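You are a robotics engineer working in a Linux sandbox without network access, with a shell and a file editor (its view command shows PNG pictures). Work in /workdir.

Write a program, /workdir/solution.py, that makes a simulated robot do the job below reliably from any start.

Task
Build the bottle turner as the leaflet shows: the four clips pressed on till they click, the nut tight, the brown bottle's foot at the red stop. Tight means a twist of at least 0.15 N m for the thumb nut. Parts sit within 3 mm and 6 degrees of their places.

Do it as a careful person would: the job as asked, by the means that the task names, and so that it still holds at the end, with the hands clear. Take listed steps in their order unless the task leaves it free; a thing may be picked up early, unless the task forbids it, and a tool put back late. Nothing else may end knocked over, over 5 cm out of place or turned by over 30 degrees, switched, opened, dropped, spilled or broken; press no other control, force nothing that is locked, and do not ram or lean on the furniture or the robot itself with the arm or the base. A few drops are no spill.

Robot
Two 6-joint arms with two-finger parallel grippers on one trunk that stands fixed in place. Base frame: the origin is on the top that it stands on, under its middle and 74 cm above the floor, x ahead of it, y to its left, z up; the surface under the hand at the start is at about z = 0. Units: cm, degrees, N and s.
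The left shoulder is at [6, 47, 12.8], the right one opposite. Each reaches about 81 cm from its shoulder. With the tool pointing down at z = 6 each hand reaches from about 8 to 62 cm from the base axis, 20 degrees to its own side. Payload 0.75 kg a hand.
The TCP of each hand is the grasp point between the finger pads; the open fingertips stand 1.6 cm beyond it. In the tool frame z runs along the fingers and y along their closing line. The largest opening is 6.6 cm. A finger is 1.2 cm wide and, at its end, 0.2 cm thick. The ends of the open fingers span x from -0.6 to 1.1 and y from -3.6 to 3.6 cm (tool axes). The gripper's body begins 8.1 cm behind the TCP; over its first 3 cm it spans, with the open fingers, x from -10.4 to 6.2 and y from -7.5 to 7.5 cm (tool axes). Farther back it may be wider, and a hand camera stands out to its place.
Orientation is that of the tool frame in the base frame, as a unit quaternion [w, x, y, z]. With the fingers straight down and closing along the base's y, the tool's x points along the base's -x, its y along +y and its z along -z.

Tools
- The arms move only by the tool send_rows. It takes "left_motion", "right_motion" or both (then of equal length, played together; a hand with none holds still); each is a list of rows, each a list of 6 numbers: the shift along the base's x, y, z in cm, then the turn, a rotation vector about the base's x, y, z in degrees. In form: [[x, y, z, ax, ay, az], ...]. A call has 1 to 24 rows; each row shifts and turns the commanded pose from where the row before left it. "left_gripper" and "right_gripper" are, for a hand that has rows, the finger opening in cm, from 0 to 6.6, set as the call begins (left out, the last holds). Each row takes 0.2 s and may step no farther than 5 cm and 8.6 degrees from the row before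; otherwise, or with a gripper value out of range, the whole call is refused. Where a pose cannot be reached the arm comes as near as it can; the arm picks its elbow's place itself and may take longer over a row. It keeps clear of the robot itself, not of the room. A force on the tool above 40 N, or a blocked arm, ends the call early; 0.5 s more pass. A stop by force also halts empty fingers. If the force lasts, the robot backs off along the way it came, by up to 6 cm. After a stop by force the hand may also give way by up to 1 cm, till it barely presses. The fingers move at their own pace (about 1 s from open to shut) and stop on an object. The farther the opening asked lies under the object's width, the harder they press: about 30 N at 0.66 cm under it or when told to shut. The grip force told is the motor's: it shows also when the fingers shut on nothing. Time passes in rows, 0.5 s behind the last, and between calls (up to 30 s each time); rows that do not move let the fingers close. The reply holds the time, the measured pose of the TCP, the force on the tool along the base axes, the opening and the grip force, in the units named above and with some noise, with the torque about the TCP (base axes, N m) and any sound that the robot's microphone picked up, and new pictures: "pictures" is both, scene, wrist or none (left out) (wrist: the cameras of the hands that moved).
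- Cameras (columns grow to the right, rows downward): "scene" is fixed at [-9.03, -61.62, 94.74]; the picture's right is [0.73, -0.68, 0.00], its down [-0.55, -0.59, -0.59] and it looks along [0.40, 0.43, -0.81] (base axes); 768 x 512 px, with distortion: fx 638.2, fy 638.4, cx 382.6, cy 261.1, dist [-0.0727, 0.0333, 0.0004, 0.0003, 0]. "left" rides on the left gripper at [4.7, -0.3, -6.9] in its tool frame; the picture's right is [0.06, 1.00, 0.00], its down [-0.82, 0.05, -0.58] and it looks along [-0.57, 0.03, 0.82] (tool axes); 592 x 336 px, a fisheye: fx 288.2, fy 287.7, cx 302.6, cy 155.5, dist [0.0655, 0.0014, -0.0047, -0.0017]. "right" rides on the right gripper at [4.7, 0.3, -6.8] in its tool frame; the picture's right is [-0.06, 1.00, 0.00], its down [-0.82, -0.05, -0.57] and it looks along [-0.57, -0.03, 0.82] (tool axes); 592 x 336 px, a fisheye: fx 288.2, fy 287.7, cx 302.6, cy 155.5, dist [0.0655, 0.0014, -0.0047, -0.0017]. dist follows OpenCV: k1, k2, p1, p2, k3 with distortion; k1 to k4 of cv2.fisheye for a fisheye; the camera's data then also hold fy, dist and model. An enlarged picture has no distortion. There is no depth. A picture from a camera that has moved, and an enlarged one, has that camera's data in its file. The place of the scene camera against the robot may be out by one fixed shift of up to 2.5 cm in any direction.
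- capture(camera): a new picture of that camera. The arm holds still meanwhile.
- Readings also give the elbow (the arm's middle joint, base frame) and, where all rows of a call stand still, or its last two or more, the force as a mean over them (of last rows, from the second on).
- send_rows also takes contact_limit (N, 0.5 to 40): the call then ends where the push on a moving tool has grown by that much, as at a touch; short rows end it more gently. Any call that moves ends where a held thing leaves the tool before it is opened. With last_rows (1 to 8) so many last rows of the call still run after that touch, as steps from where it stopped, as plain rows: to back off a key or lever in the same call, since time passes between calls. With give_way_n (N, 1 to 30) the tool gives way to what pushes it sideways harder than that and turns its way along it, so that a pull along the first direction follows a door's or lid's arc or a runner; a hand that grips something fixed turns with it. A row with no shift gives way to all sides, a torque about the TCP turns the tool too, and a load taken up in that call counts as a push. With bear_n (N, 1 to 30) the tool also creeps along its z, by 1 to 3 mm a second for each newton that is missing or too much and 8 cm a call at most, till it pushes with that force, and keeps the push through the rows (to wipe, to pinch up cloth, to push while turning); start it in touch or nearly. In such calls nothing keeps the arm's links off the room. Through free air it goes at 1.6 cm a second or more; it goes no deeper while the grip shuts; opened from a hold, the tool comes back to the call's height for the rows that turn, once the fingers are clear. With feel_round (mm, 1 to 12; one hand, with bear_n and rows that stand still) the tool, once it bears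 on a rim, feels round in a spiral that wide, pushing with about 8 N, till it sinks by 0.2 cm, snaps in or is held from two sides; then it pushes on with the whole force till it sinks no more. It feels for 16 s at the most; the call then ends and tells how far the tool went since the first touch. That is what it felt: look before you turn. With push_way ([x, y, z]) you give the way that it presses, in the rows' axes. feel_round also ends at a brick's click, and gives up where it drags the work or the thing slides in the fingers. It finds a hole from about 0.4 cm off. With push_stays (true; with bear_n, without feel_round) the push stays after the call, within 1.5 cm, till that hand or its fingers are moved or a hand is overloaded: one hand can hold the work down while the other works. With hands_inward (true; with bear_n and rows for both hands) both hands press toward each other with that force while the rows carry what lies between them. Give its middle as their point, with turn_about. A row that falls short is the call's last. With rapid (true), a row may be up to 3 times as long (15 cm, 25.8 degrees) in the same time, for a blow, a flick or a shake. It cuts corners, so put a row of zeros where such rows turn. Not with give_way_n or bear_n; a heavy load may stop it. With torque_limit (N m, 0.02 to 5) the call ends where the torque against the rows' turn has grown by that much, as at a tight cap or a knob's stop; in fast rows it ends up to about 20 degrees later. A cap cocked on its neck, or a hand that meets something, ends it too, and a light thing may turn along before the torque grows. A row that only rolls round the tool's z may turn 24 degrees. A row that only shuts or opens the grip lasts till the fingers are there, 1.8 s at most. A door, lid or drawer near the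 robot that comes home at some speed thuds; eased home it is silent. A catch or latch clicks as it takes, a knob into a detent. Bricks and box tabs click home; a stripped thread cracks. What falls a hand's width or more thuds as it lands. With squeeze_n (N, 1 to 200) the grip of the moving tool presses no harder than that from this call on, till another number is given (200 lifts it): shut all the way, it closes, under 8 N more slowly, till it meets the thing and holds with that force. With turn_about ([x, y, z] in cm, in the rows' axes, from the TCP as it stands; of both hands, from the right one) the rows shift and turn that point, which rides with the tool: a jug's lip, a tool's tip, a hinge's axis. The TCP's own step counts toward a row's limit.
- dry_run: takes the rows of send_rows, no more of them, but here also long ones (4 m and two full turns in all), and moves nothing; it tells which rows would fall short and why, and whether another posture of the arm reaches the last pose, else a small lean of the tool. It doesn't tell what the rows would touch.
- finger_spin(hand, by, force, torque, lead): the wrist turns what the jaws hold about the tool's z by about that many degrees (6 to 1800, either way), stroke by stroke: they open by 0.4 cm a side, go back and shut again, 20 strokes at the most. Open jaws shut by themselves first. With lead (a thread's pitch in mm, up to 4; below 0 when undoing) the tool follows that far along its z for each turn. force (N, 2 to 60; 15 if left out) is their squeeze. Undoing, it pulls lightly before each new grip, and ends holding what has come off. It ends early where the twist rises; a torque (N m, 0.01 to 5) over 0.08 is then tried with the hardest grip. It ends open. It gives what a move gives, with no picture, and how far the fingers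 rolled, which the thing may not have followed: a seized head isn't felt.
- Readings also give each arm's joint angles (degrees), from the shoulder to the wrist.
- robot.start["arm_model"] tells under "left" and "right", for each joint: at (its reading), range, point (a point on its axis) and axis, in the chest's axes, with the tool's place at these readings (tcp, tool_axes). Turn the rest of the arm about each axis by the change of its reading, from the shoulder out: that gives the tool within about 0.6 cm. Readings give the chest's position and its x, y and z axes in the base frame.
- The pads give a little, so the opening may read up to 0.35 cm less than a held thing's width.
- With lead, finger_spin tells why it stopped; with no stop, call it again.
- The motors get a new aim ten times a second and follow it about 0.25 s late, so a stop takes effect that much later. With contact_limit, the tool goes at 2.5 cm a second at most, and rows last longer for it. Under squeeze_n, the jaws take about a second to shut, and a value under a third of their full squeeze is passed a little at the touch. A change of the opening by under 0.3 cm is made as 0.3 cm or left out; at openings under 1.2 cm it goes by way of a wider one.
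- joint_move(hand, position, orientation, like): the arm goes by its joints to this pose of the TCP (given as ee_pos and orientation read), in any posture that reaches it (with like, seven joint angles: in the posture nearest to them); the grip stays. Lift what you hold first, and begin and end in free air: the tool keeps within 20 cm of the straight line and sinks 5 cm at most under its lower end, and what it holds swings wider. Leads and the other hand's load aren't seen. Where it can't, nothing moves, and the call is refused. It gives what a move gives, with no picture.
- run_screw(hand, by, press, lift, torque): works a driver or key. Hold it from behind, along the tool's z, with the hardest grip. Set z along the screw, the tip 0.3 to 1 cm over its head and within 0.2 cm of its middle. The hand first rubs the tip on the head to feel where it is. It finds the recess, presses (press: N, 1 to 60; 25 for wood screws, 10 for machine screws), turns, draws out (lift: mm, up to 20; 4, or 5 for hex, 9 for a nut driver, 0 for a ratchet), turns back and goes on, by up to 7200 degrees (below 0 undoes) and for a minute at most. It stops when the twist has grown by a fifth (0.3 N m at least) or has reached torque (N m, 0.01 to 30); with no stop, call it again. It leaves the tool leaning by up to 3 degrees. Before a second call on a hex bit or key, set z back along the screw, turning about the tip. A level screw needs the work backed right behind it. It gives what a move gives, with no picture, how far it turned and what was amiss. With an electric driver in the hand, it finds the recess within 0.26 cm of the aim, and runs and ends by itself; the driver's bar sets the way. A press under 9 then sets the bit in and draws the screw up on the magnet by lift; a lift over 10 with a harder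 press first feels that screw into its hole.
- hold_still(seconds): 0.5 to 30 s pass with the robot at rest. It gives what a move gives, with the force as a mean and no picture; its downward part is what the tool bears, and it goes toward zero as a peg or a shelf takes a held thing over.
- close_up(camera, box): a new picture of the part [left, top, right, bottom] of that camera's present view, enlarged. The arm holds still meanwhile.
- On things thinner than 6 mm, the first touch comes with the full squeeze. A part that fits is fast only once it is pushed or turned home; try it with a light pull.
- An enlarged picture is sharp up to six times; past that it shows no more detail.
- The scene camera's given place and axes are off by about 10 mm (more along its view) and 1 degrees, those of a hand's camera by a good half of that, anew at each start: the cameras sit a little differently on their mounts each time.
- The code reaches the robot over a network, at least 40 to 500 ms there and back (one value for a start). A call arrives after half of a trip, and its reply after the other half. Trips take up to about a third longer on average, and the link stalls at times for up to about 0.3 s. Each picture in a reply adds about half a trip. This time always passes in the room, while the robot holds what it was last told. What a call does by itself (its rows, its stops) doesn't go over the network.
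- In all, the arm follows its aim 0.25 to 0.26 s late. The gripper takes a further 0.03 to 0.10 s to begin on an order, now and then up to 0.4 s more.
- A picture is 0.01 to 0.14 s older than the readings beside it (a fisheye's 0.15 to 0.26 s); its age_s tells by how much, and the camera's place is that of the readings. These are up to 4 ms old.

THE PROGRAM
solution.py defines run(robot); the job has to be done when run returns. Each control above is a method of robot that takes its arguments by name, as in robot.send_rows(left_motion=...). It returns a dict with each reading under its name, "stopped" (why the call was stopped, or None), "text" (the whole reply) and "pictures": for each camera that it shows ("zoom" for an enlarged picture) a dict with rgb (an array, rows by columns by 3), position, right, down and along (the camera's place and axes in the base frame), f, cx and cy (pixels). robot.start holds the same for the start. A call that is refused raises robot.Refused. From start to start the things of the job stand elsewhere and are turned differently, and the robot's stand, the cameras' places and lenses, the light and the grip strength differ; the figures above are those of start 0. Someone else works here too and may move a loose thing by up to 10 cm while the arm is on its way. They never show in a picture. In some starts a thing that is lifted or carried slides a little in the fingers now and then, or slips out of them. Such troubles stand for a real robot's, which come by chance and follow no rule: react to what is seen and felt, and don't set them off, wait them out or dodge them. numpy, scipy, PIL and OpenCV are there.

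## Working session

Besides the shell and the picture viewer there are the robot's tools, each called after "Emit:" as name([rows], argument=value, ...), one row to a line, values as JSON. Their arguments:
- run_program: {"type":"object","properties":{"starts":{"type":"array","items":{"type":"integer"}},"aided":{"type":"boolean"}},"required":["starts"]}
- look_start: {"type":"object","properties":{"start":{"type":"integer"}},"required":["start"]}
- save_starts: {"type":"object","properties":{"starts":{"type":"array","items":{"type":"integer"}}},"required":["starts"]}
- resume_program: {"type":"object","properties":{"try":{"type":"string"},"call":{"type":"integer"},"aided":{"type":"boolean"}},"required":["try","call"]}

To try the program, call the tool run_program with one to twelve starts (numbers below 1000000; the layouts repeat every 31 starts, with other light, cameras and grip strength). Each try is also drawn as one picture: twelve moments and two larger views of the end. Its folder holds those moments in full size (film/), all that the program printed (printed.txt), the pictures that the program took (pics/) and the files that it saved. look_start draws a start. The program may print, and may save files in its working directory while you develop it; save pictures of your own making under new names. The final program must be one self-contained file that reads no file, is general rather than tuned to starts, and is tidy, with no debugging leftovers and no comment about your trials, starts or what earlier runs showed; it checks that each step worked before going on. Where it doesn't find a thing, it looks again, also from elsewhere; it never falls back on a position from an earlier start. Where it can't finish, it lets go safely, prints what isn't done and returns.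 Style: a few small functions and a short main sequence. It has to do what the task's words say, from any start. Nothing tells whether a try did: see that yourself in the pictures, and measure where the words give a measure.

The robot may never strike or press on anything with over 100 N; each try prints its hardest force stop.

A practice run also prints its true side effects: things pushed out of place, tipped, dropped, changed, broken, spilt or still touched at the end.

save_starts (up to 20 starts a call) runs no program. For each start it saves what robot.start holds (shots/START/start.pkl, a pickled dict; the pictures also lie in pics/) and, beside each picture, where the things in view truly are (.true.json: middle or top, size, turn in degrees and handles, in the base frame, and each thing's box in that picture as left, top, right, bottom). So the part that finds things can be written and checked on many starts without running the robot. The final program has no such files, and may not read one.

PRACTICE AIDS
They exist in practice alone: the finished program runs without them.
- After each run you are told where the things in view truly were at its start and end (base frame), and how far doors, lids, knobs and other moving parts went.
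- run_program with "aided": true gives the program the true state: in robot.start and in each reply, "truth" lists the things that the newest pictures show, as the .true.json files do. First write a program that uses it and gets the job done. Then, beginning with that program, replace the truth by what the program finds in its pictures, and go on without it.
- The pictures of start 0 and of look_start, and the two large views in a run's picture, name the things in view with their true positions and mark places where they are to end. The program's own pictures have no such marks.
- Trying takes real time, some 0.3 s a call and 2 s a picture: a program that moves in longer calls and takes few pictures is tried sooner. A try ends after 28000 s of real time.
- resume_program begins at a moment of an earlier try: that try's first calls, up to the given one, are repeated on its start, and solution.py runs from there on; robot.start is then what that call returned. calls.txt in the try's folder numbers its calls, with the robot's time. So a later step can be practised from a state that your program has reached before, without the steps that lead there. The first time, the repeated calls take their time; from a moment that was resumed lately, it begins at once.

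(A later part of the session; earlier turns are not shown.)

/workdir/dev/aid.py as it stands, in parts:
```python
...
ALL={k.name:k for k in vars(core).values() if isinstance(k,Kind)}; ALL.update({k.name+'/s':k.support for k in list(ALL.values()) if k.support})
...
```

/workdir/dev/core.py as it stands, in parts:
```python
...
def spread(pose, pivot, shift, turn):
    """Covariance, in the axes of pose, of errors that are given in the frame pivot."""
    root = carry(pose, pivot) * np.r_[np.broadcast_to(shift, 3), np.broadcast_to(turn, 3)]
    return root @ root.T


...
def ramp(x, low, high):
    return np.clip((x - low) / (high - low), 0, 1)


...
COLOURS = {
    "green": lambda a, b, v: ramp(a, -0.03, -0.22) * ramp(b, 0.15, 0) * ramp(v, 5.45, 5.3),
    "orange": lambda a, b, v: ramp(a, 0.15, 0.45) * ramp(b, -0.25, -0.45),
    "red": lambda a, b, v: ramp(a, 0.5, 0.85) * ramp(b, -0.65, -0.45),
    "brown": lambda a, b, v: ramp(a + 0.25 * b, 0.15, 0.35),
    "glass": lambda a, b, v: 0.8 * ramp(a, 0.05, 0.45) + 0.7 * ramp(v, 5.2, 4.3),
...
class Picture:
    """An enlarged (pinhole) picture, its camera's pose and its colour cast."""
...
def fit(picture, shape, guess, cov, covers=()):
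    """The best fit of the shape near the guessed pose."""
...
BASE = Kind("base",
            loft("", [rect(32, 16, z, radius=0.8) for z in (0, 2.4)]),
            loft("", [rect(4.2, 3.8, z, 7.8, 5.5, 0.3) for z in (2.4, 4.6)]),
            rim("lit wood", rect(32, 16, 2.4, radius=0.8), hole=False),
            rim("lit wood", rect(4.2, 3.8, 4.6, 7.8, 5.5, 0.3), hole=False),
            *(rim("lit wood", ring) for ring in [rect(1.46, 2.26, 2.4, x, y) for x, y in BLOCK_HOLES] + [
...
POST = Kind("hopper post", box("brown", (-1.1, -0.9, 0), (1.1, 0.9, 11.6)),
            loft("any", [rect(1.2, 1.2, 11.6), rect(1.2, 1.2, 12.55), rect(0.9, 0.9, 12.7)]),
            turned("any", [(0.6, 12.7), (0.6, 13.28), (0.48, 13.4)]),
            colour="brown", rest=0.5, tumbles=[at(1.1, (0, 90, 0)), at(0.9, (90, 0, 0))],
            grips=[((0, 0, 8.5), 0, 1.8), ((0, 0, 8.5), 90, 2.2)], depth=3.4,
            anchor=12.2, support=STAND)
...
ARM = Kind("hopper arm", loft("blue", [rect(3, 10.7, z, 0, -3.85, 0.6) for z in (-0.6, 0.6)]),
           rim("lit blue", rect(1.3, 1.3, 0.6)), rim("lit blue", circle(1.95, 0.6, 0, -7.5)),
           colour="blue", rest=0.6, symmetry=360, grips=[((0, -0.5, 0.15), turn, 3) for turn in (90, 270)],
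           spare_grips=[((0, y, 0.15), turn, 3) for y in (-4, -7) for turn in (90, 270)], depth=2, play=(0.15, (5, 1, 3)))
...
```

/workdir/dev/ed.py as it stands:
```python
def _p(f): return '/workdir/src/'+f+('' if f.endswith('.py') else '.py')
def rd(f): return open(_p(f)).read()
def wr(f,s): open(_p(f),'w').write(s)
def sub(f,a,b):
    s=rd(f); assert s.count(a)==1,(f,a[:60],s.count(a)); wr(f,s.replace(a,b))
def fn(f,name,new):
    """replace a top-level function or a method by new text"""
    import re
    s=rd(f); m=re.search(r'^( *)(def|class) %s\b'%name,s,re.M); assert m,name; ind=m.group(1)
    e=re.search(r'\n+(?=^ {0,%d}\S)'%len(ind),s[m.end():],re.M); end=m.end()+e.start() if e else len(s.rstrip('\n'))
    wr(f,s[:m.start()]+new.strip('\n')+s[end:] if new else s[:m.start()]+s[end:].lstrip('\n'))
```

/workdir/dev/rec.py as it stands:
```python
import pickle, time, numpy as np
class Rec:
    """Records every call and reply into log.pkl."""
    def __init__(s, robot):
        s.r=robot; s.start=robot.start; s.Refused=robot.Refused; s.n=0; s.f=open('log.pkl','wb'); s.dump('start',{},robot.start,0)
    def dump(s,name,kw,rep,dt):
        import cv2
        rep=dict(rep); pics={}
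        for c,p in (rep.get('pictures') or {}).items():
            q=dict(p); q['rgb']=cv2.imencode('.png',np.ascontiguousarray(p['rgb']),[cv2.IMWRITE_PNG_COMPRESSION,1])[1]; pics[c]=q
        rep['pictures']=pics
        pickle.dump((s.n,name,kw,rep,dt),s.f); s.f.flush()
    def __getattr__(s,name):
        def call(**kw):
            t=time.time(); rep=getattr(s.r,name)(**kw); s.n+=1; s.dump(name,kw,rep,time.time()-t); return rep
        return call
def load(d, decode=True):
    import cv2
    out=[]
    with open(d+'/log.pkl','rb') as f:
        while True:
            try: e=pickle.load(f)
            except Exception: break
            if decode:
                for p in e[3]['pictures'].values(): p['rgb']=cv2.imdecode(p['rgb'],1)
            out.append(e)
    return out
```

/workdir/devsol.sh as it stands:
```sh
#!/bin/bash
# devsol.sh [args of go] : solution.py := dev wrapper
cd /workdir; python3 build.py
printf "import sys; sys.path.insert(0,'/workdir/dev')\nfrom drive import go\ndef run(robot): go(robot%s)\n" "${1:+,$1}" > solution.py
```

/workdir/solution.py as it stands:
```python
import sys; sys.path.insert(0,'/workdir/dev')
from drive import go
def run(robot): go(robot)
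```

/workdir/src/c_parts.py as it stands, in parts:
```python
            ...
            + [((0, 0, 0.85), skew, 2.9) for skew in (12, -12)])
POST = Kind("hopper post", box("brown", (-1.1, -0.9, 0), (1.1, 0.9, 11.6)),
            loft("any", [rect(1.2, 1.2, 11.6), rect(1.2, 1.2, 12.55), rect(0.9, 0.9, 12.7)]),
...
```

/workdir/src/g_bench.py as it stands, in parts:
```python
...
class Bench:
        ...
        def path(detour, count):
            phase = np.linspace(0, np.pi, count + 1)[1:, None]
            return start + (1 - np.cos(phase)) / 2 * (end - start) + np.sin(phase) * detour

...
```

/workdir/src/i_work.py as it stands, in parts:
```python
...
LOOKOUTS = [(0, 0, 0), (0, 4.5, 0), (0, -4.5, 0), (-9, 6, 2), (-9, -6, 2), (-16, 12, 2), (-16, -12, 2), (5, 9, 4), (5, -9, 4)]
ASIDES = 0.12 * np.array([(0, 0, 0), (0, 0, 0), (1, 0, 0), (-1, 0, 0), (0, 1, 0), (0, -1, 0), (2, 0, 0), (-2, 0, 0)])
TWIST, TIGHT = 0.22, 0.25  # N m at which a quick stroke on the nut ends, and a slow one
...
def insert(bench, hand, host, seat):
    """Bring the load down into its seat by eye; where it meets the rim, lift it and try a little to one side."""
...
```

View /workdir/tmp/m.png

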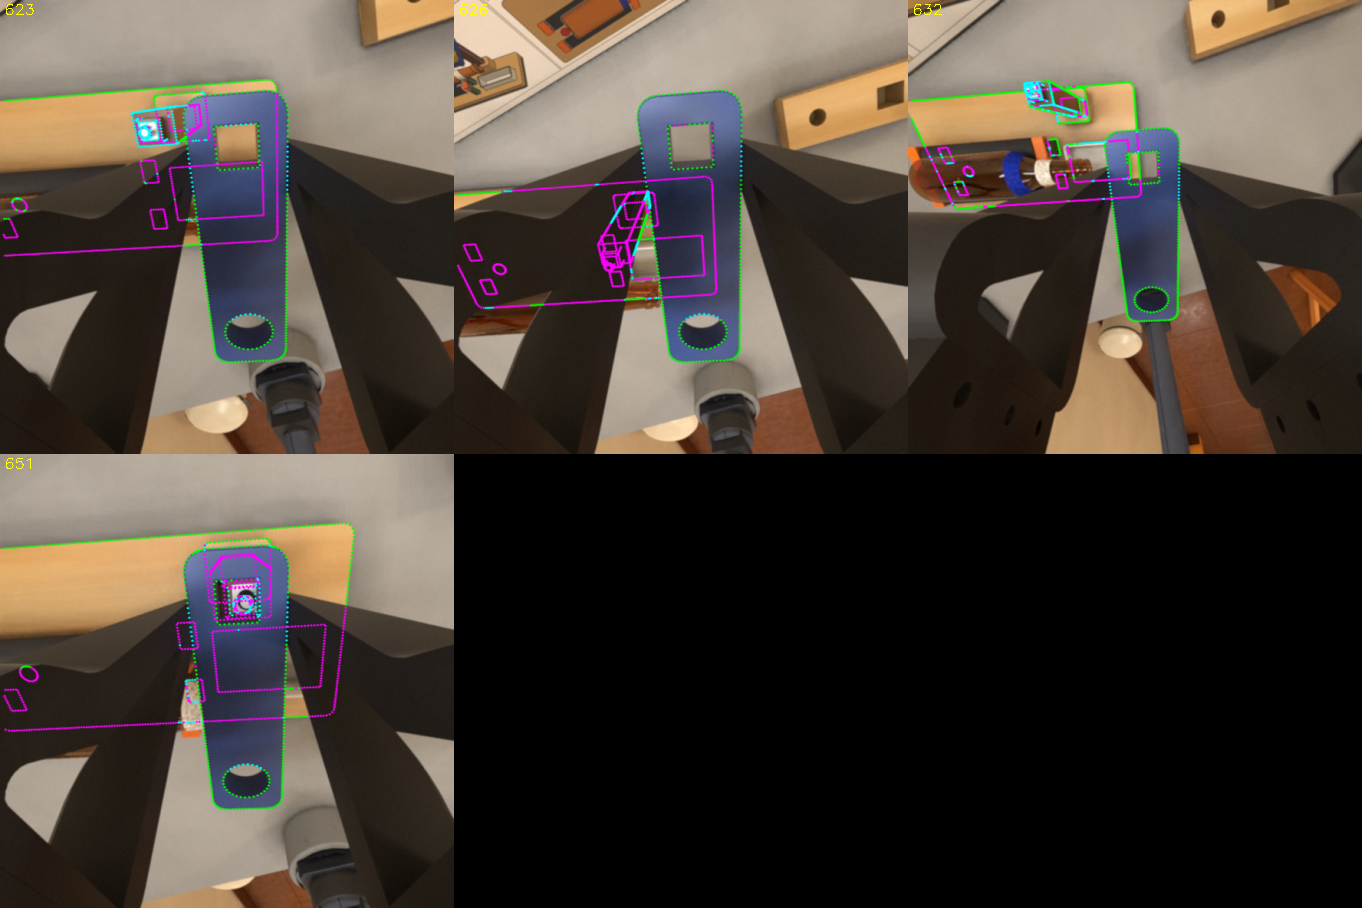

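```bash
cd /workdir; for d in runs/054_* runs/049_*; do f=$d/out.txt; echo "$(basename $d): $(sed -n '/== insert hopper arm/,/^in /p' $f | sed '/^in /q' | grep '^host' | awk '$4>30{printf "%s/%s/%s d%s | ",$2,$3,$4,$5}') maxpush $(sed -n '/== insert hopper arm/,/^in /p' $f | sed '/^in /q'| grep '  sink' | sed -E 's/\[ */ /' | awk '$5>0.3{print $2}' | sort -n | tail -1) tries $(sed -n '/== insert hopper arm/,/^final/p' $f | grep -c '^in ')"; done; cat src/b_vision.py | sed -n 1,202p
```

```text
054_start136: 0.72/0.69/216 d0.04 |  maxpush 0 tries 1
054_start137: 0.03/0.35/151 d0.02 | 0.49/0.53/144 d0.05 |  maxpush 16 tries 9
054_start138: 0.84/0.83/77 d0.02 | 0.71/0.77/75 d0.02 | 0.81/0.81/72 d0.02 | 0.83/0.63/55 d0.02 |  maxpush 0 tries 1
054_start139: 0.72/0.67/127 d0.03 |  maxpush 0 tries 1
054_start140: 0.72/0.68/199 d0.03 |  maxpush 0 tries 1
054_start141: 0.00/0.36/65 d0.03 | 0.39/0.51/121 d0.05 |  maxpush 16 tries 2
054_start142: 0.83/0.71/116 d0.05 |  maxpush 0 tries 1
054_start143: 0.77/0.68/119 d0.04 |  maxpush 0 tries 1
054_start144: 0.83/0.73/229 d0.03 |  maxpush 0 tries 1
054_start145: 0.64/0.64/175 d0.03 |  maxpush 12 tries 3
054_start149: 0.74/0.70/198 d0.11 |  maxpush 4 tries 1
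054_start180: 1.00/0.96/77 d0.20 | 1.00/0.89/38 d0.22 |  maxpush 0 tries 1
049_start124: 0.66/0.63/101 d0.03 |  maxpush 16 tries 2
049_start125: 0.68/0.64/173 d0.03 |  maxpush 4 tries 1
049_start126: 0.76/0.73/127 d0.02 | 0.78/0.81/103 d0.02 | 0.79/0.81/109 d0.02 | 0.85/0.69/81 d0.02 |  maxpush 4 tries 1
049_start127: 0.36/0.57/75 d0.02 | 0.32/0.59/67 d0.02 | 0.28/0.55/68 d0.03 | 0.44/0.44/49 d0.03 |  maxpush 0 tries 1
049_start128: 0.18/0.39/98 d0.03 | 0.67/0.63/123 d0.05 |  maxpush 0 tries 1
049_start129: 0.01/0.35/135 d0.03 | 0.56/0.56/153 d0.02 |  maxpush 0 tries 1
049_start130: 0.07/0.38/155 d0.02 | 0.49/0.57/148 d0.04 |  maxpush 0 tries 1
049_start131: 0.65/0.61/166 d0.03 |  maxpush 0 tries 1
049_start132: 0.16/0.41/121 d0.02 | 0.59/0.61/134 d0.05 |  maxpush 0 tries 1
049_start133: 0.81/0.69/99 d0.06 |  maxpush 0 tries 1
049_start134: 0.67/0.67/160 d0.05 |  maxpush 0 tries 1
049_start135: 0.73/0.64/118 d0.03 |  maxpush 4 tries 1


# ---------------------------------------------------------------- fitting shapes to pictures


def ramp(x, low, high):
    return np.clip((x - low) / (high - low), 0, 1)


TABLE = (4, 64), (-62, 62)  # the stretch of x and y that is searched

# How much a pixel looks like each material, from a = log red/green, b = log blue/green, v = log green.
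COLOURS = {
    "green": lambda a, b, v: ramp(a, -0.03, -0.22) * ramp(b, 0.15, 0) * ramp(v, 5.45, 5.3),
    "orange": lambda a, b, v: ramp(a, 0.15, 0.45) * ramp(b, -0.25, -0.45),
    "red": lambda a, b, v: ramp(a, 0.5, 0.85) * ramp(b, -0.65, -0.45),
    "brown": lambda a, b, v: ramp(a + 0.25 * b, 0.15, 0.35),
    "glass": lambda a, b, v: 0.8 * ramp(a, 0.05, 0.45) + 0.7 * ramp(v, 5.2, 4.3),
    "blue": lambda a, b, v: ramp(b, 0.1, 0.3),
    "lit blue": lambda a, b, v: 2 * v + ramp(b, 0.1, 0.3),
    "yellow": lambda a, b, v: ramp(b + 0.8 * a, -0.35, -0.7),
    "lit yellow": lambda a, b, v: ramp(b, -0.15, -0.55),
    "wood": lambda a, b, v: ramp(b, -0.1, -0.3) * ramp(a, -0.25, -0.15) * ramp(v, 3.8, 4.4),
    "lit wood": lambda a, b, v: 2.5 * v + 1.5 * ramp(b, -0.05, -0.25),
    "black": lambda a, b, v: ramp(v, 5.1, 4.3) * ramp(np.hypot(a - 0.05, b + 0.05), 0.6, 0.2),
    "white": lambda a, b, v: 4 * cv2.dilate(v, np.ones((3, 3))),
    "grey": lambda a, b, v: ramp(a - b, 0.2, 0.1),
    "paper": lambda a, b, v: 4 * v + 2 * b,
}


def sample(image, pixels):
    flat = pixels.reshape(len(pixels), -1, 2).astype(np.float32)
    values = cv2.remap(image, flat, None, cv2.INTER_LINEAR, borderMode=cv2.BORDER_REPLICATE)
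    return values.reshape(pixels.shape[:-1] + image.shape[2:])


class Picture:
    """An enlarged (pinhole) picture, its camera's pose and its colour cast."""

    def __init__(self, data, pose, cast):
        self.image = cv2.GaussianBlur(np.asarray(data["rgb"], np.float32), (0, 0), 0.7)
        self.focal, self.centre, self.pose = data["f"], np.array([data["cx"], data["cy"]]), pose
        red, green, blue = cv2.split(np.log(self.image + 6))
        self.tints = red - green - np.float32(cast[0]), blue - green - np.float32(cast[1]), green
        self.maps, self.data, self.cast = {}, data, cast

    def likeness(self, colour, blur=0):
        if (colour, blur) not in self.maps:
            self.maps[colour, blur] = (cv2.GaussianBlur(self.likeness(colour), (0, 0), blur) if blur
                                       else COLOURS[colour](*self.tints).astype(np.float32))
        return self.maps[colour, blur]

    def project(self, points):
        local = apply(inv(self.pose), points)
        return local[..., :2] / np.maximum(local[..., 2:], 1e-3) * self.focal + self.centre

    def shows(self, points, covers=()):
        """Which points lie in the picture and behind none of the (shape, pose) covers."""
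        pixels = self.project(points)
        seen = (pixels > 4).all(1) & (pixels < np.array(self.image.shape[1::-1]) - 5).all(1)
        for shape, pose in covers:
            eye = apply(inv(pose), self.pose[:3, 3])
            seen[seen] = ~shape.hides(eye, apply(inv(pose), points[seen]), 0.08)
        return seen


class Outline:
    """A shape's visible edges: pixels, outward normals, and how the pixels follow the pose."""

    def __init__(self, picture, shape, pose, covers):
        eye = apply(inv(pose), picture.pose[:3, 3])
        sight = unit(eye - shape.points)
        one, two = (shape.one * sight).sum(1), (shape.two * sight).sum(1)
        crease = (np.minimum(one, two) > 0.1) & ((shape.one * shape.two).sum(1) < 0.9)
        i = np.flatnonzero(np.where(shape.is_rim, one > 0.1, (one * two < 0) | crease) & (shape.colour != ""))
        i = i[~shape.hides(eye, shape.points[i], -0.01)]
        shown = picture.shows(apply(pose, shape.points[i]), covers)
        self.whole, i = shown.sum() / max(len(i), 1), i[shown]
        outward = shape.two[i] + shape.one[i] * ~shape.is_rim[i, None]
        backed = shape.hides(eye, 30 * (shape.points[i] + 0.03 * outward - eye) + eye, -0.01)
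        self.colour = np.where(~shape.is_rim[i] & (crease[i] | backed), "any", shape.colour[i])
        self.index, self.points, self.border = i, shape.points[i], self.colour != "any"
        self.pixels = picture.project(apply(pose, self.points))
        self.motion = np.stack([picture.project(apply(pose @ frame(d[:3], d[3:]), self.points)) - self.pixels
                                for d in np.eye(6) * 1e-3], -1) * 1e3
        along = (self.motion[..., :3] * shape.way[i, None]).sum(-1)
        self.normal = unit(along[:, ::-1] * [1, -1])
        self.normal *= np.sign(np.einsum("ni,nij,nj->n", self.normal, self.motion[..., :3], outward))[:, None]
        self.slope = np.einsum("ni,nij->nj", self.normal, self.motion)
        self.length = np.minimum(np.linalg.norm(along, axis=1) * shape.length[i], 12)

    def contrast(self, picture, pixels, width, blur=0):
        """The fall of the material's likeness across the outline, at pixels (points by trials by 2)."""
        fall = np.zeros(pixels.shape[:2])
        for colour in set(self.colour[self.border]):
            k, image = self.colour == colour, picture.likeness(colour, blur)
            step = width * self.normal[k, None]
            fall[k] = sample(image, pixels[k] - step) - sample(image, pixels[k] + step)
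        return np.clip(fall, -1, 1)

    def offsets(self, picture, reach):
        """How far the picture's edges lie from the outline, and how clear they are (over 0.5: of the right colour)."""
        steps = np.arange(-reach - 2, reach + 3)
        line = self.pixels[:, None] + steps[:, None] * self.normal[:, None]
        beside = 1.3 * self.normal[:, None, ::-1] * [1, -1]
        rgb = sum(sample(picture.image, line + k * beside) for k in (-1, 0, 1)) / 3
        steep = np.linalg.norm(rgb[:, 2:] - rgb[:, :-2], axis=2)
        peak = (steep[:, 1:-1] >= steep[:, 2:]) & (steep[:, 1:-1] >= steep[:, :-2])
        clear = peak * ramp(steep[:, 1:-1], 3, 9) * (0.5 + 0.5 * ramp(self.contrast(picture, line[:, 2:-2], 2.5), 0.08, 0.35))
        best = (clear * (1 + steep[:, 1:-1] / 300) * np.exp(-(steps[2:-2] / reach) ** 2)).argmax(1)
        rows = np.arange(len(best))
        before, at, after = (steep[rows, best + k] for k in range(3))
        fine = 0.5 * (before - after) / np.minimum(before - 2 * at + after, -1e-6)
        return steps[best + 2] + fine.clip(-1, 1), clear[rows, best]


def likely_steps(picture, outline, cov):
    """A few pose changes within cov that put the outline on its material's borders."""
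    random = np.random.default_rng(0)
    root = np.linalg.cholesky(cov)
    motion, length = outline.motion @ root, outline.length * outline.border
    loose = np.sqrt((np.square(outline.slope @ root)).sum(1).mean())
    widest = max(2, np.linalg.norm(outline.pixels.std(0)) / 4)
    trials, jitter = np.zeros((1, 6)), 1.3
    while jitter * loose > 1.5 or len(trials) == 1:
        trials = np.r_[trials, trials[random.integers(len(trials), size=700)] + jitter * random.normal(size=(700, 6))]
        width = 2 ** round(np.log2(np.clip(jitter * loose / 3, 2, min(widest, 16))))
        pixels = outline.pixels[:, None] + (motion @ trials.T).transpose(0, 2, 1)
        score = length @ outline.contrast(picture, pixels, width, width / 2) / length.sum()
        trials = trials[np.argsort(0.004 * (trials ** 2).sum(1) - score)[:20]]
        jitter *= 0.55
    return trials[[0, 4, 19]] @ root.T


class Fit:
    """A shape's pose in a picture; share is how much of its border was found, score counts all its edges."""

    def __init__(self, picture, shape, guess, cov, covers, step, reaches):
        self.pose, self.cov = guess @ frame(step[:3], step[3:]), cov
        self.share = self.score = self.seen = self.whole = 0.0
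        prior = np.linalg.inv(cov)
        for reach in reaches:
            outline = Outline(picture, shape, self.pose, covers)
            if outline.border.sum() < 8:
                return
            offset, clear = outline.offsets(picture, reach)
            drift = gap(np.eye(4), inv(guess) @ self.pose)
            weight = clear ** 2 * outline.length / max(outline.length @ outline.border, 100) * 80
            step = np.zeros(6)
            for scale in np.maximum(reach * np.array([0.7, 0.35, 0.2, 0.1]), 0.6):
                pull = outline.slope.T * weight / (1 + ((offset - outline.slope @ step) / scale) ** 2)
                self.cov = np.linalg.inv(prior + pull @ outline.slope)
                step = self.cov @ (pull @ offset - prior @ drift)
            self.pose = self.pose @ frame(step[:3], step[3:])
        miss = abs(offset - outline.slope @ step)
        self.seen, self.whole = outline.length @ outline.border, outline.whole
        self.share = (ramp(clear, 0.5, 1) * (miss < 1.5)) @ outline.length / self.seen
        edges = (np.sqrt(clear) / (1 + miss ** 2)) @ outline.length / outline.length.sum()
        self.score = 0.35 * self.share + 0.65 * edges - 0.0015 * drift @ prior @ drift

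    def doubt(self, place):
        """How uncertain this place on the shape is left, sideways."""
        sideways = carry(place, np.eye(4))[:2]
        return np.sqrt(np.linalg.eigvalsh(sideways @ self.cov @ sideways.T)[-1])


def fit(picture, shape, guess, cov, covers=()):
    """The best fit of the shape near the guessed pose."""
    outline = Outline(picture, shape, guess, covers)
    starts = [(np.zeros(6), (3, 3, 2))]
    if outline.border.sum() >= 8:
        starts += zip(likely_steps(picture, outline, cov), [(4, 3, 3, 2), (8, 5, 3, 2), (6, 4, 3, 2)])
    return max((Fit(picture, shape, guess, cov, covers, *start) for start in starts), key=lambda found: found.score)


def places(picture, colour, size, heights, covers, count):
    """Likely (x, y, heading) of a patch of this colour and size on level planes, the best first."""
    cell = 0.25 if max(size) < 6 or colour == "white" else 0.5
    xs, ys = np.arange(*TABLE[0], cell), np.arange(*TABLE[1], cell)
    image, plan = picture.likeness(colour), 0
    if colour == "white":
        image = ramp(image - picture.likeness(colour, 4), 0.03, 0.3)
    for height in heights:
        plane = np.stack(np.meshgrid(xs, ys, [height], indexing="ij"), -1)[:, :, 0]
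        seen = picture.shows(plane[::4, ::4].reshape(-1, 3), covers).reshape(-1, len(ys[::4]))
        plan += sample(image, picture.project(plane)).clip(0, 1) * cv2.resize(np.float32(seen), plane.shape[1::-1]) / len(heights)
    reach = int((np.hypot(*size) / 2 + 1.5) / cell)
    offsets = np.stack(np.meshgrid(*[np.arange(-reach, reach + 1) * cell] * 2, [0], indexing="ij"), -1)[:, :, 0]
    headings = range(0, 180, 10) if max(size) > 4 else [0]
    scores = []
    for heading in headings:
        out = (abs(apply(about_z(-heading), offsets)[..., :2]) - np.array(size) / 2).max(-1)
        inside = (out <= 0) & ((out > -0.4) | (colour != "white"))
        around = (out > 0.5) & (out < 1.5) | (out < -1) & (colour == "white")
        scores.append(cv2.filter2D(plan, -1, inside / inside.sum() - 0.7 * around / around.sum()))
    score, found = np.max(scores, 0), []
    while len(found) < count and score.max() > 0.15:
        i, j = np.unravel_index(score.argmax(), score.shape)
        found.append((xs[i], ys[j], headings[np.argmax([s[i, j] for s in scores])]))
        score[np.linalg.norm(plane[..., :2] - found[-1][:2], axis=2) < max(2.2, max(size) / 5)] = 0
    return found
```

```bash
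cd /workdir/dev; python3 - <<'E'
from aid import *
from rec import load
L={e[0]:e for e in load('../runs/054_start137',False)}
ims=[]
for n,box in ((623,(130,100,290,220)),(632,(100,70,260,190)),(651,(230,100,390,220))):
    im=cv2.imdecode(L[n][3]['pictures']['zoom']['rgb'],1); print(im.shape)
    ims.append(cv2.resize(im[box[1]:box[3],box[0]:box[2]],None,fx=2.6,fy=2.6,interpolation=cv2.INTER_CUBIC))
cv2.imwrite('../tmp/m.png',np.hstack(ims)[...,::-1])
E
```

```text
(592, 592, 3)
(592, 592, 3)
(592, 592, 3)
```

View /workdir/tmp/m.png

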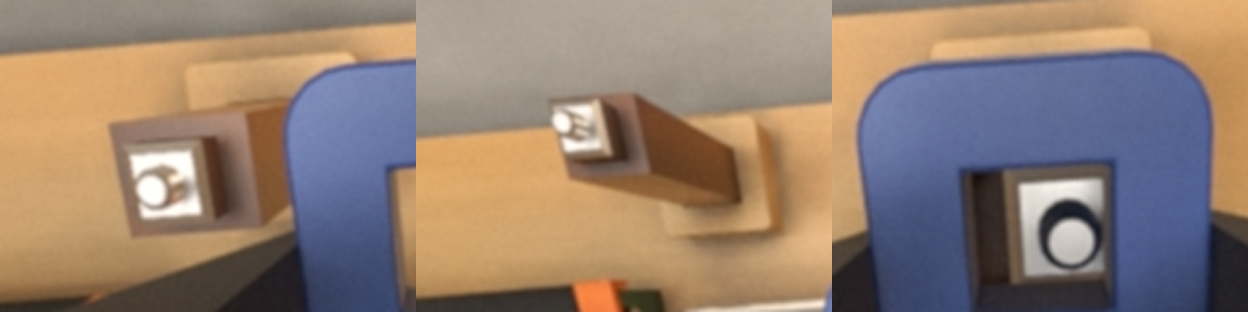

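```bash
cd /workdir/dev; cat > y1.py <<'E'
from aid import *
from rec import load
import copy,collections
from multiprocessing import Pool
V={'brown':COLOURS['brown'],'glass':COLOURS['glass'],
 'b2':lambda a,b,v: ramp(a+.25*b,.1,.35)*.8+.7*ramp(v,5.4,4.5),
 'b3':lambda a,b,v: ramp(a+.25*b,.0,.3)+ramp(v,5.5,4.6),
 'b4':lambda a,b,v: ramp(a+.25*b,.0,.3)-1.2*np.maximum(v,4.4)}
def one(d):
    log={e[0]:e for e in load(d,False)}; F={}; out=[]
    with open(d+'/fits.pkl','rb') as f:
        while True:
            try: n,name,cam,pose,score,cast=pickle.load(f)
            except Exception: break
            old=F.setdefault(n,{}).get(name)
            if old is None or score>old[2]+.07: F[n][name]=(cam,pose,score,cast)
    for n,fs in F.items():
        k=[k for k in fs if ALL[k] is POST]
        if not k or fs[k[0]][2]<.3 or log[n][1]!='close_up': continue
        cam,pose,score,cast=fs[k[0]]; dd=dict(log[n][3]['pictures']['zoom']); dd['rgb']=cv2.imdecode(dd['rgb'],1)
        names=[ALL[q] for q in fs]; case='host' if ARM in names and BASE in names else 'onbase' if BASE in names else 'loose'
        cov=[(ALL[q].shape,v[1]) for q,v in fs.items() if ALL[q] in(ARM,BASE) and v[2]>.5] if case!='loose' else []
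        row=[]
        for name,f in V.items():
            COLOURS['brown']=f; P=Picture(dd,cam,cast); r=fit(P,POST.shape,pose,spread(pose,pose,.06,1),cov); row.append(r.share)
        out.append((case,row))
    return out
if __name__=='__main__':
    R=collections.defaultdict(list)
    for o in Pool(4).map(one,sorted(glob.glob('../runs/054_*')+glob.glob('../runs/049_*'))):
        for c,r in o: R[c].append(r)
    print(list(V))
    for c,r in R.items(): print(c,len(r),np.mean(r,0).round(2),np.percentile(r,10,0).round(2))
E
nproc; time python3 y1.py
```

```text
2
['brown', 'glass', 'b2', 'b3', 'b4']
loose 131 [0.53 0.59 0.59 0.6  0.61] [0.26 0.3  0.28 0.31 0.32]
onbase 123 [0.73 0.74 0.76 0.74 0.75] [0.59 0.6  0.61 0.61 0.61]
host 50 [0.53 0.82 0.86 0.88 0.9 ] [0.14 0.49 0.7  0.63 0.74]
real	1m22.237s
user	2m32.322s
sys	0m4.742s
```

```bash
cd /workdir/dev; python3 - <<'E'
from ed import *
sub('b_vision','''    "glass":''','''    "lit brown": lambda a, b, v: ramp(a + 0.25 * b, 0, 0.3) - 1.2 * np.maximum(v, 4.4),
    "glass":''')
sub('c_parts','box("brown",','box("lit brown",')
sub('i_work',"""ASIDES = 0.12 * np.array([(0, 0, 0), (0, 0, 0), (1, 0, 0), (-1, 0, 0), (0, 1, 0), (0, -1, 0), (2, 0, 0), (-2, 0, 0)])""",
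"""ASIDES = [(0.12 * x, 0.12 * y, 0) for x, y in [(0, 0), (0, 0), (1, 0), (-1, 0), (0, 1), (0, -1), (2, 0), (-2, 0), (0, 2), (0, -2)]]""")
E
cd ..; ./devsol.sh; python3 - <<'E'
import sys; sys.path.insert(0,'/workdir/dev')
import os; os.chdir('/workdir/dev')
from aid import *
from rec import load
L=load('../runs/054_start142',False); last=None
for n,name,kw,rep,_ in L:
    for t in rep.get('truth') or []:
        if t['name']=='turner base':
            p=(t['centre'][0],t['centre'][1],t['yaw'])
            if p!=last: print(n,name,p); last=p
E
grep -n "SAVED" runs/054_start142/out.txt | awk '{printf "%s:%s ",$4,$3}'
```

```text
0 start (29.5, 6.2, -70.0)
823 send_rows (29.5, 6.3, -70.0)
824 send_rows (29.5, 6.4, -69.0)
825 send_rows (29.5, 6.6, -69.0)
853 send_rows (29.5, 6.7, -69.0)
854 send_rows (29.5, 6.8, -68.0)
855 send_rows (29.5, 6.9, -68.0)
0:0 1:31 2:56 3:85 4:116 5:147 6:177 7:212 8:246 9:281 10:308 11:322 12:349 13:362 14:391 15:404 16:433 17:448 18:482 19:516 20:580 21:641 22:858 
```

```bash
cd /workdir; for s in 142 138 140 149; do sed -n '/== tighten/,/SAVED/p' runs/054_start$s/out.txt | tr -d '\n' | sed -E 's/(  stroke|  pull|base |host |  settle)/\n\1/g' | grep -E "stroke|pull" | tail -$([ $s = 142 ] && echo 7 || echo 3) | sed -E 's/ +/ /g; s/\[ /[/g; s/\b0\././g' | cut -c1-260; echo; done; cd dev;  python3 - <<'E'
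from aid import *
from rec import load
L=load('../runs/054_start142',False)
for n,name,kw,rep,_ in L:
    if 800<n<828 and name=='send_rows': print(n,rep['right_ft_force'],rep['right_moment'],rep['right_ee_pos'],rep['right_gripper_width'])
E
```

```text
 stroke [-.09 -.3 -.34 -.26 .16 -59.91] -.16 2.32 heard: snap
 stroke [-.05 -. -.11 -.04 .06 59.74] .03 3.62 heard: snap
 stroke [-.17 .3 .29 -.64 -.46 45.76] -.04 2.32 stopped in row 3 (left hand): the torque grew by the amount asked; the heard: snap
 stroke [-.01 .02 .13 -.21 -.27 59.91] .05 3.62 heard: snap
 pull .24 idle .06 [.02 -.01 .07 .17 .2 .26 .24 .22 .13 .13 -.04 .01 .02 .09 .17 .01 .04 .04 .09 . .16 .18 .06] [.43 .01 .08 -.27 -.72 -8.35] 31.0 heard: snap
 stroke [-.02 .03 .03 .04 .33 59.97] -.00 3.58 heard: snap
 pull .23 idle .06 [-.04 -.06 .04 .12 .2 .27 .23 .21 .23 .1 -.01 . .06 .16 .1 -.06 -.04 -.09 -.05 -.01 -.06 .01 .06] [.43 -.01 -.12 -.13 -.68 -8.08] 31.0 heard: snap== SAVED 858 22 mount 1715.6 1347.4

 stroke [.12 -.07 -. -.46 -.15 -20.08] .04 2.33 stopped in row 13 (right hand): the torque grew by the amount asked; t 
 stroke [.07 -.11 .04 -.03 -.29 59.93] -.01 3.63 
 pull .36 idle .05 [.04 .13 .22 .4 .36] [.13 -.12 -.16 -.31 .09 46.61] 33.1 == SAVED 778 22 mount 1000.4 1340.1

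 stroke [.17 -.23 .01 -.5 -.31 -32.64] -.02 2.32 stopped in row 14 (right hand): the torque grew by the amount asked; t 
 stroke [-.12 .03 -.06 .04 .14 59.66] -.02 3.62 
 pull .25 idle .02 [.25 .26] [-. -.15 .02 -.17 -.29 54.94] 33.2 == SAVED 838 22 mount 801.1 1461.8

 stroke [-.28 .11 .22 -.6 -.25 39.22] -.08 2.32 stopped in row 4 (left hand): the torque grew by the amount asked; the 
 stroke [.03 .02 -.01 .06 -.14 59.71] .05 3.63 
 pull .28 idle .00 [.21 .2 .08 .06 -.03 -.02 .05 .2 .28 .3 ] [.04 .15 .1 -.88 -.38 31. ] 33.1 == SAVED 843 22 mount 1404.3 1104.8

801 [0.4, -0.1, -0.6] [0.02, 0.03, -0.01] [31.43, -38.09, 25.23] 3.32
802 [-1.1, 0.7, -0.5] [0.0, 0.03, 0.0] [31.43, -38.09, 25.23] 3.32
803 [0.0, 0.1, 0.3] [0.0, 0.03, 0.0] [31.43, -38.09, 25.23] 3.32
804 [0.0, 0.6, 0.3] [-0.02, 0.01, 0.02] [31.43, -38.09, 25.23] 3.32
805 [0.3, -0.4, -0.2] [0.01, 0.0, 0.01] [31.43, -38.09, 25.23] 3.32
806 [0.5, 0.7, 0.5] [0.0, 0.02, 0.0] [31.43, -38.09, 25.23] 3.32
807 [-0.7, 0.1, 0.9] [0.0, -0.01, 0.04] [31.43, -38.09, 25.23] 3.32
808 [0.3, -0.6, 0.1] [0.0, 0.0, 0.03] [31.43, -38.09, 25.23] 3.32
809 [-0.3, 0.1, -0.5] [0.0, 0.01, 0.02] [31.43, -38.09, 25.23] 3.32
810 [-0.3, 0.5, -0.2] [-0.02, 0.02, 0.02] [31.43, -38.09, 25.23] 3.32
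811 [0.4, 0.1, -0.4] [-0.01, 0.0, 0.0] [31.43, -38.09, 25.23] 3.32
812 [1.6, 0.6, -0.6] [-0.02, 0.0, 0.03] [31.43, -38.09, 25.23] 3.32
813 [-1.0, -0.4, 0.4] [-0.01, -0.04, -0.03] [31.43, -38.09, 25.23] 3.32
814 [0.3, -0.5, 0.6] [-0.02, 0.03, -0.05] [31.43, -38.09, 25.23] 3.32
815 [0.1, -0.1, -0.1] [-0.01, 0.01, 0.0] [31.43, -38.09, 25.23] 3.32
816 [-0.4, -0.2, 0.2] [0.03, -0.02, -0.03] [31.43, -38.09, 25.23] 3.32
817 [-0.2, -0.8, -0.4] [0.04, -0.02, 0.03] [31.43, -38.09, 25.23] 3.32
818 [0.2, -0.2, -0.2] [-0.01, 0.02, 0.0] [31.43, -38.09, 25.23] 3.32
819 [0.3, 0.7, 1.3] [-0.02, 0.04, 0.0] [31.43, -38.09, 25.23] 3.32
820 [0.1, 0.0, -0.2] [0.03, 0.0, 0.01] [31.43, -38.09, 25.23] 3.32
821 [0.1, 0.0, -0.1] [0.01, 0.04, -0.03] [31.43, -38.09, 25.23] 3.32
822 [0.2, -0.5, -0.1] [0.01, -0.02, -0.01] [31.43, -38.09, 25.23] 3.32
823 [0.6, -0.7, 0.4] [0.01, -0.01, -0.02] [31.43, -38.09, 25.23] 3.32
824 [-0.7, 0.5, -0.2] [-0.02, 0.0, -0.03] [31.43, -38.09, 25.23] 3.32
825 [0.0, 1.0, -0.2] [-0.04, 0.01, 0.01] [31.43, -38.09, 25.23] 3.32
826 [0.4, -0.5, -0.8] [-0.01, 0.01, 0.0] [31.43, -38.09, 25.23] 3.32
827 [-1.0, -0.6, -0.6] [0.0, -0.04, -0.02] [31.43, -38.09, 25.23] 3.32
```

```bash
cd /workdir; cat src/a_geometry.py; cat final.py; python3 final.py; awk 'length>130{print FILENAME": "FNR": "length": "$0}' solution.py | cut -c1-220; ./devsol.sh
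```

```text
from collections import namedtuple
from contextlib import suppress
from functools import lru_cache
from itertools import islice, product

import cv2
import numpy as np
from scipy.optimize import least_squares
from scipy.spatial.transform import Rotation

# ---------------------------------------------------------------- geometry (cm, degrees)


def unit(v):
    v = np.asarray(v, float)
    return v / np.maximum(np.linalg.norm(v, axis=-1, keepdims=True), 1e-12)


def frame(shift=(0, 0, 0), turn=(0, 0, 0)):
    pose = np.eye(4)
    pose[:3, :3] = cv2.Rodrigues(np.radians(np.asarray(turn, float)))[0]
    pose[:3, 3] = shift
    return pose


def about_y(angle):
    return frame(turn=(0, angle, 0))


def about_z(angle):
    return frame(turn=(0, 0, angle))


ALONG_X = about_y(90)


def from_axes(axes, origin):
    u, _, v = np.linalg.svd(np.transpose(axes))
    pose = frame(origin)
    pose[:3, :3] = u @ v
    return pose


def inv(pose):
    back = np.eye(4)
    back[:3, :3] = pose[:3, :3].T
    back[:3, 3] = -pose[:3, :3].T @ pose[:3, 3]
    return back


def apply(pose, points):
    return np.asarray(points, float) @ pose[:3, :3].T + pose[:3, 3]


def gap(a, b):
    """The shift and turn, in the outer axes, that take pose a to pose b."""
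    turn = Rotation.from_matrix(b[:3, :3] @ a[:3, :3].T).as_rotvec(degrees=True)
    return np.r_[b[:3, 3] - a[:3, 3], turn]


def moved(pose, shift=(0, 0, 0), turn=(0, 0, 0)):
    """The pose shifted, and turned about its own origin, in the outer axes."""
    new = frame(turn=turn) @ pose
    new[:3, 3] = pose[:3, 3] + shift
    return new


def heading_of(pose):
    return np.degrees(np.arctan2(pose[1, 0] - pose[0, 1], pose[0, 0] + pose[1, 1]))


def is_upright(pose):
    return pose[2, 2] > 0.7


def carry(pose, pivot):
    """The matrix that takes a small shift and turn of the frame pivot into the axes of pose."""
    link = inv(pose) @ pivot
    matrix = np.kron(np.eye(2), link[:3, :3])
    matrix[:3, 3:] = np.radians(np.cross(link[:3, 3], link[:3, :3].T).T)
    return matrix


def spread(pose, pivot, shift, turn):
    """Covariance, in the axes of pose, of errors that are given in the frame pivot."""
    root = carry(pose, pivot) * np.r_[np.broadcast_to(shift, 3), np.broadcast_to(turn, 3)]
    return root @ root.T


def rect(width, depth, z, x=0, y=0, radius=0):
    angles = np.linspace(0, np.pi / 2, 5 if radius else 1)
    return np.array([[x + a * (width / 2 - radius) + radius * np.cos(t),
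                      y + b * (depth / 2 - radius) + radius * np.sin(t), z]
                     for k, (a, b) in enumerate([(1, 1), (-1, 1), (-1, -1), (1, -1)])
                     for t in angles + k * np.pi / 2])


def box(colour, low, high):
    (x, y, _), (width, depth, _) = np.add(low, high) / 2, np.subtract(high, low)
    return loft(colour, [rect(width, depth, z, x, y) for z in (low[2], high[2])])


def circle(diameter, z, x=0, y=0):
    t = np.arange(32) * np.pi / 16
    return np.c_[x + diameter / 2 * np.cos(t), y + diameter / 2 * np.sin(t), np.full(32, z)]


def loft(colour, rings, pose=np.eye(4)):
    """A stack of convex rings as (colour, edges, solids); an edge is two ends and two face normals."""
    ring = apply(pose, rings)
    ahead = np.roll(ring, -1, 1)
    side = unit(np.cross(ahead[1:] - ring[:-1], ring[1:] - ahead[:-1]))
    axis = np.tile(unit(np.cross(ring[0], ahead[0]).sum(0)), (1, ring.shape[1], 1))
    faces = np.concatenate([-axis, side, axis])
    around = np.stack([ring, ahead, faces[:-1], faces[1:]], 2)
    along = np.stack([ring[:-1], ring[1:], side, np.roll(side, 1, 1)], 2)
    solids = []
    for k, normals in enumerate(side):
        normals = np.r_[normals, axis[0, :1], -axis[0, :1]]
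        solids.append((normals, (normals @ np.r_[ring[k], ring[k + 1]].T).max(1)))
    return colour, np.r_[around.reshape(-1, 4, 3), along.reshape(-1, 4, 3)], solids


def turned(colour, profile, pose=np.eye(4)):
    return loft(colour, [circle(diameter, z) for diameter, z in profile], pose)


def rim(colour, ring, hole=True):
    """The border of an upward face, with the colour outside it (a hole) or inside it."""
    ahead = np.roll(ring, -1, 0)
    up = np.tile([0.0, 0.0, 1.0], (len(ring), 1))
    away = unit(np.cross(up, ahead - ring)) * (1 if hole else -1)
    return colour, np.stack([ring, ahead, up, away], 1), []


def band(colour, diameter, x, way):
    """The border of a painted band round the x axis; way points off the paint."""
    ring = apply(ALONG_X, circle(diameter, x))
    return colour, np.stack([ring, np.roll(ring, -1, 0), unit(ring * [0, 1, 1]), np.tile([way, 0, 0], (32, 1))], 1), []


class Shape:
    """Convex solids, and points along their edges."""

    def __init__(self, step, *pieces):
        self.solids = [solid for piece in pieces for solid in piece[2]]
        edges = np.concatenate([piece[1] for piece in pieces])
        owner = np.concatenate([np.full(len(piece[1]), k) for k, piece in enumerate(pieces)])
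        length = np.linalg.norm(edges[:, 1] - edges[:, 0], axis=1)
        count = np.maximum(np.round(length / step), 1).astype(int)
        part = np.concatenate([(np.arange(n) + 0.5) / n for n in count])
        start, end, one, two = np.repeat(edges, count, 0).transpose(1, 0, 2)
        owner = np.repeat(owner, count)
        points = start + part[:, None] * (end - start)
        is_rim = np.array([not piece[2] for piece in pieces])[owner]
        keep = is_rim | (self.distance(points + 0.01 * one) > 1e-4) & (self.distance(points + 0.01 * two) > 1e-4)
        self.points, self.way, self.one, self.two = points[keep], unit(end - start)[keep], one[keep], two[keep]
        self.is_rim = is_rim[keep]
        self.length = np.repeat(length / count, count)[keep]
        self.colour = np.array([piece[0] for piece in pieces])[owner[keep]]
        self.low, self.high = points.min(0), points.max(0)

    def distance(self, points):
        return np.min([(points @ normals.T - limits).max(1) for normals, limits in self.solids], 0)

    def hides(self, eye, points, grow):
        hidden = np.zeros(len(points), bool)
        for normals, limits in self.solids:
            rate = (points - eye) @ normals.T
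            at = (limits + grow - normals @ eye) / np.where(rate == 0, 1e-12, rate)
            hidden |= np.where(rate < 0, at, 0).max(1, initial=0) < np.where(rate >= 0, at, 1).min(1, initial=1)
        return hidden
"""src -> solution.py without the debug prints"""
import glob,re
src=''.join(open(f).read() for f in sorted(glob.glob('/workdir/src/[a-z]_*.py')))
src=re.sub(r'^ *print\("(?!Not done).*\n','',src,flags=re.M)
src=src.replace('self.maps, self.data, self.cast = {}, data, cast','self.maps = {}')
open('/workdir/solution.py','w').write(src)
compile(src,'solution.py','exec')
solution.py: 456: 135:            entry=[frame((-0.3, -0.25, 2.1), (-4, 5, 0)), frame((-0.3, -0.25, 1.42), (-4, 5, 0)), frame((-0.3, 0.22, 1.35), (-4, 5, 0)),
solution.py: 700: 133:         return np.inf if room.min() < 2 else np.sum(np.clip(1 - room / [25, 15, 30, 25, 25, 25], 0, 1) ** 2) + (joints[5] / 400) ** 2
solution.py: 893: 138:         for x, y, heading in product((16, 24, 32, 40), range(-36, 37, 9), range(0, thing.kind.symmetry if is_upright(rest) else 360, 90)):
solution.py: 915: 135:         detour = min(DETOURS, key=lambda each: 0.01 * abs(each).sum() + sum(self.risk(hand, joints) for joints in path(each, 16)[:-1]))
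solution.py: 1018: 135:         twins = [thing for thing in things if thing.pose is not None and kind.shape.distance(apply(inv(thing.pose), points)).min() < 0]
solution.py: 1163: 134:                 first = bench.plan(thing, thing.pose, spot, kind.grips + kind.spare_grips, bound - onward) if onward < bound else None
solution.py: 1177: 139:         plan = min((bench.plan(thing, thing.pose, goal, kind.grips) for thing in things), key=lambda each: each.cost, default=Plan(np.inf))
solution.py: 1198: 131: ASIDES = [(0.12 * x, 0.12 * y, 0) for x, y in [(0, 0), (0, 0), (1, 0), (-1, 0), (0, 1), (0, -1), (2, 0), (-2, 0), (0, 2), (0, -2)]]
```

```bash
cd /workdir; for f in runs/03[0-9]_*/out.txt runs/04[0-9]_*/out.txt runs/05[0-9]_*/out.txt; do awk -v f=$(basename $(dirname $f)) '/== DROP/{d=1} /== take/{d=0; t=$0} /^LOST/{ if(!d) print f, substr($0,1,110)}' $f; done; ls -d runs/03[6-9]_* runs/04* runs/05* | wc -l; grep -h "Setback" runs/046_*/out.txt runs/049_*/out.txt runs/054_*/out.txt | sort | uniq -c | sort -rn
```

```text
038_start72 LOST roller [40.35 37.85  6.49] stopped in row 6 (left hand): the held thing left the tool; the commanded pose
038_start88 LOST roller [53.64 39.05  6.44] stopped in row 6 (left hand): the held thing left the tool; the commanded pose
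043_start101 LOST thumb nut [ 30.74 -47.47   4.19] stopped in row 6 (right hand): the held thing left the tool; the command
046_start119 LOST roller [53.67 39.21  6.49] stopped in row 6 (left hand): the held thing left the tool; the commanded pose
046_start121 LOST roller [52.61 33.59 17.94] stopped in row 6 (left hand): the held thing left the tool; the commanded pose
054_start144 LOST thumb nut [ 14.83 -31.66   3.69] stopped in row 5 (right hand): the held thing left the tool; the command
78
      8 Setback: the clip can't be brought to its place as it is held.
      7 Setback: the clip needs another grip.
      7 Setback: the clip isn't where it was.
      3 Setback: the hopper arm isn't where it was.
      3 Setback: the clip slipped out of the fingers.
      2 Setback: the roller slipped out of the fingers.
      2 Setback: the catch pan isn't where it was.
      1 Setback: the thumb nut slipped out of the fingers.
      1 Setback: the thumb nut isn't where it was.
      1 Setback: the hopper slipped out of the fingers.
      1 Setback: the hopper didn't stay in its place.
      1 Setback: the hopper arm needs another grip.
      1 Setback: the hopper arm didn't go in.
      1 Setback: the hopper arm can't be brought to its place as it is held.
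      1 Setback: the hand was held up on its way.
      1 Setback: the fingers missed the clip.
      1 Setback: the clip lies otherwise than it seemed.
```

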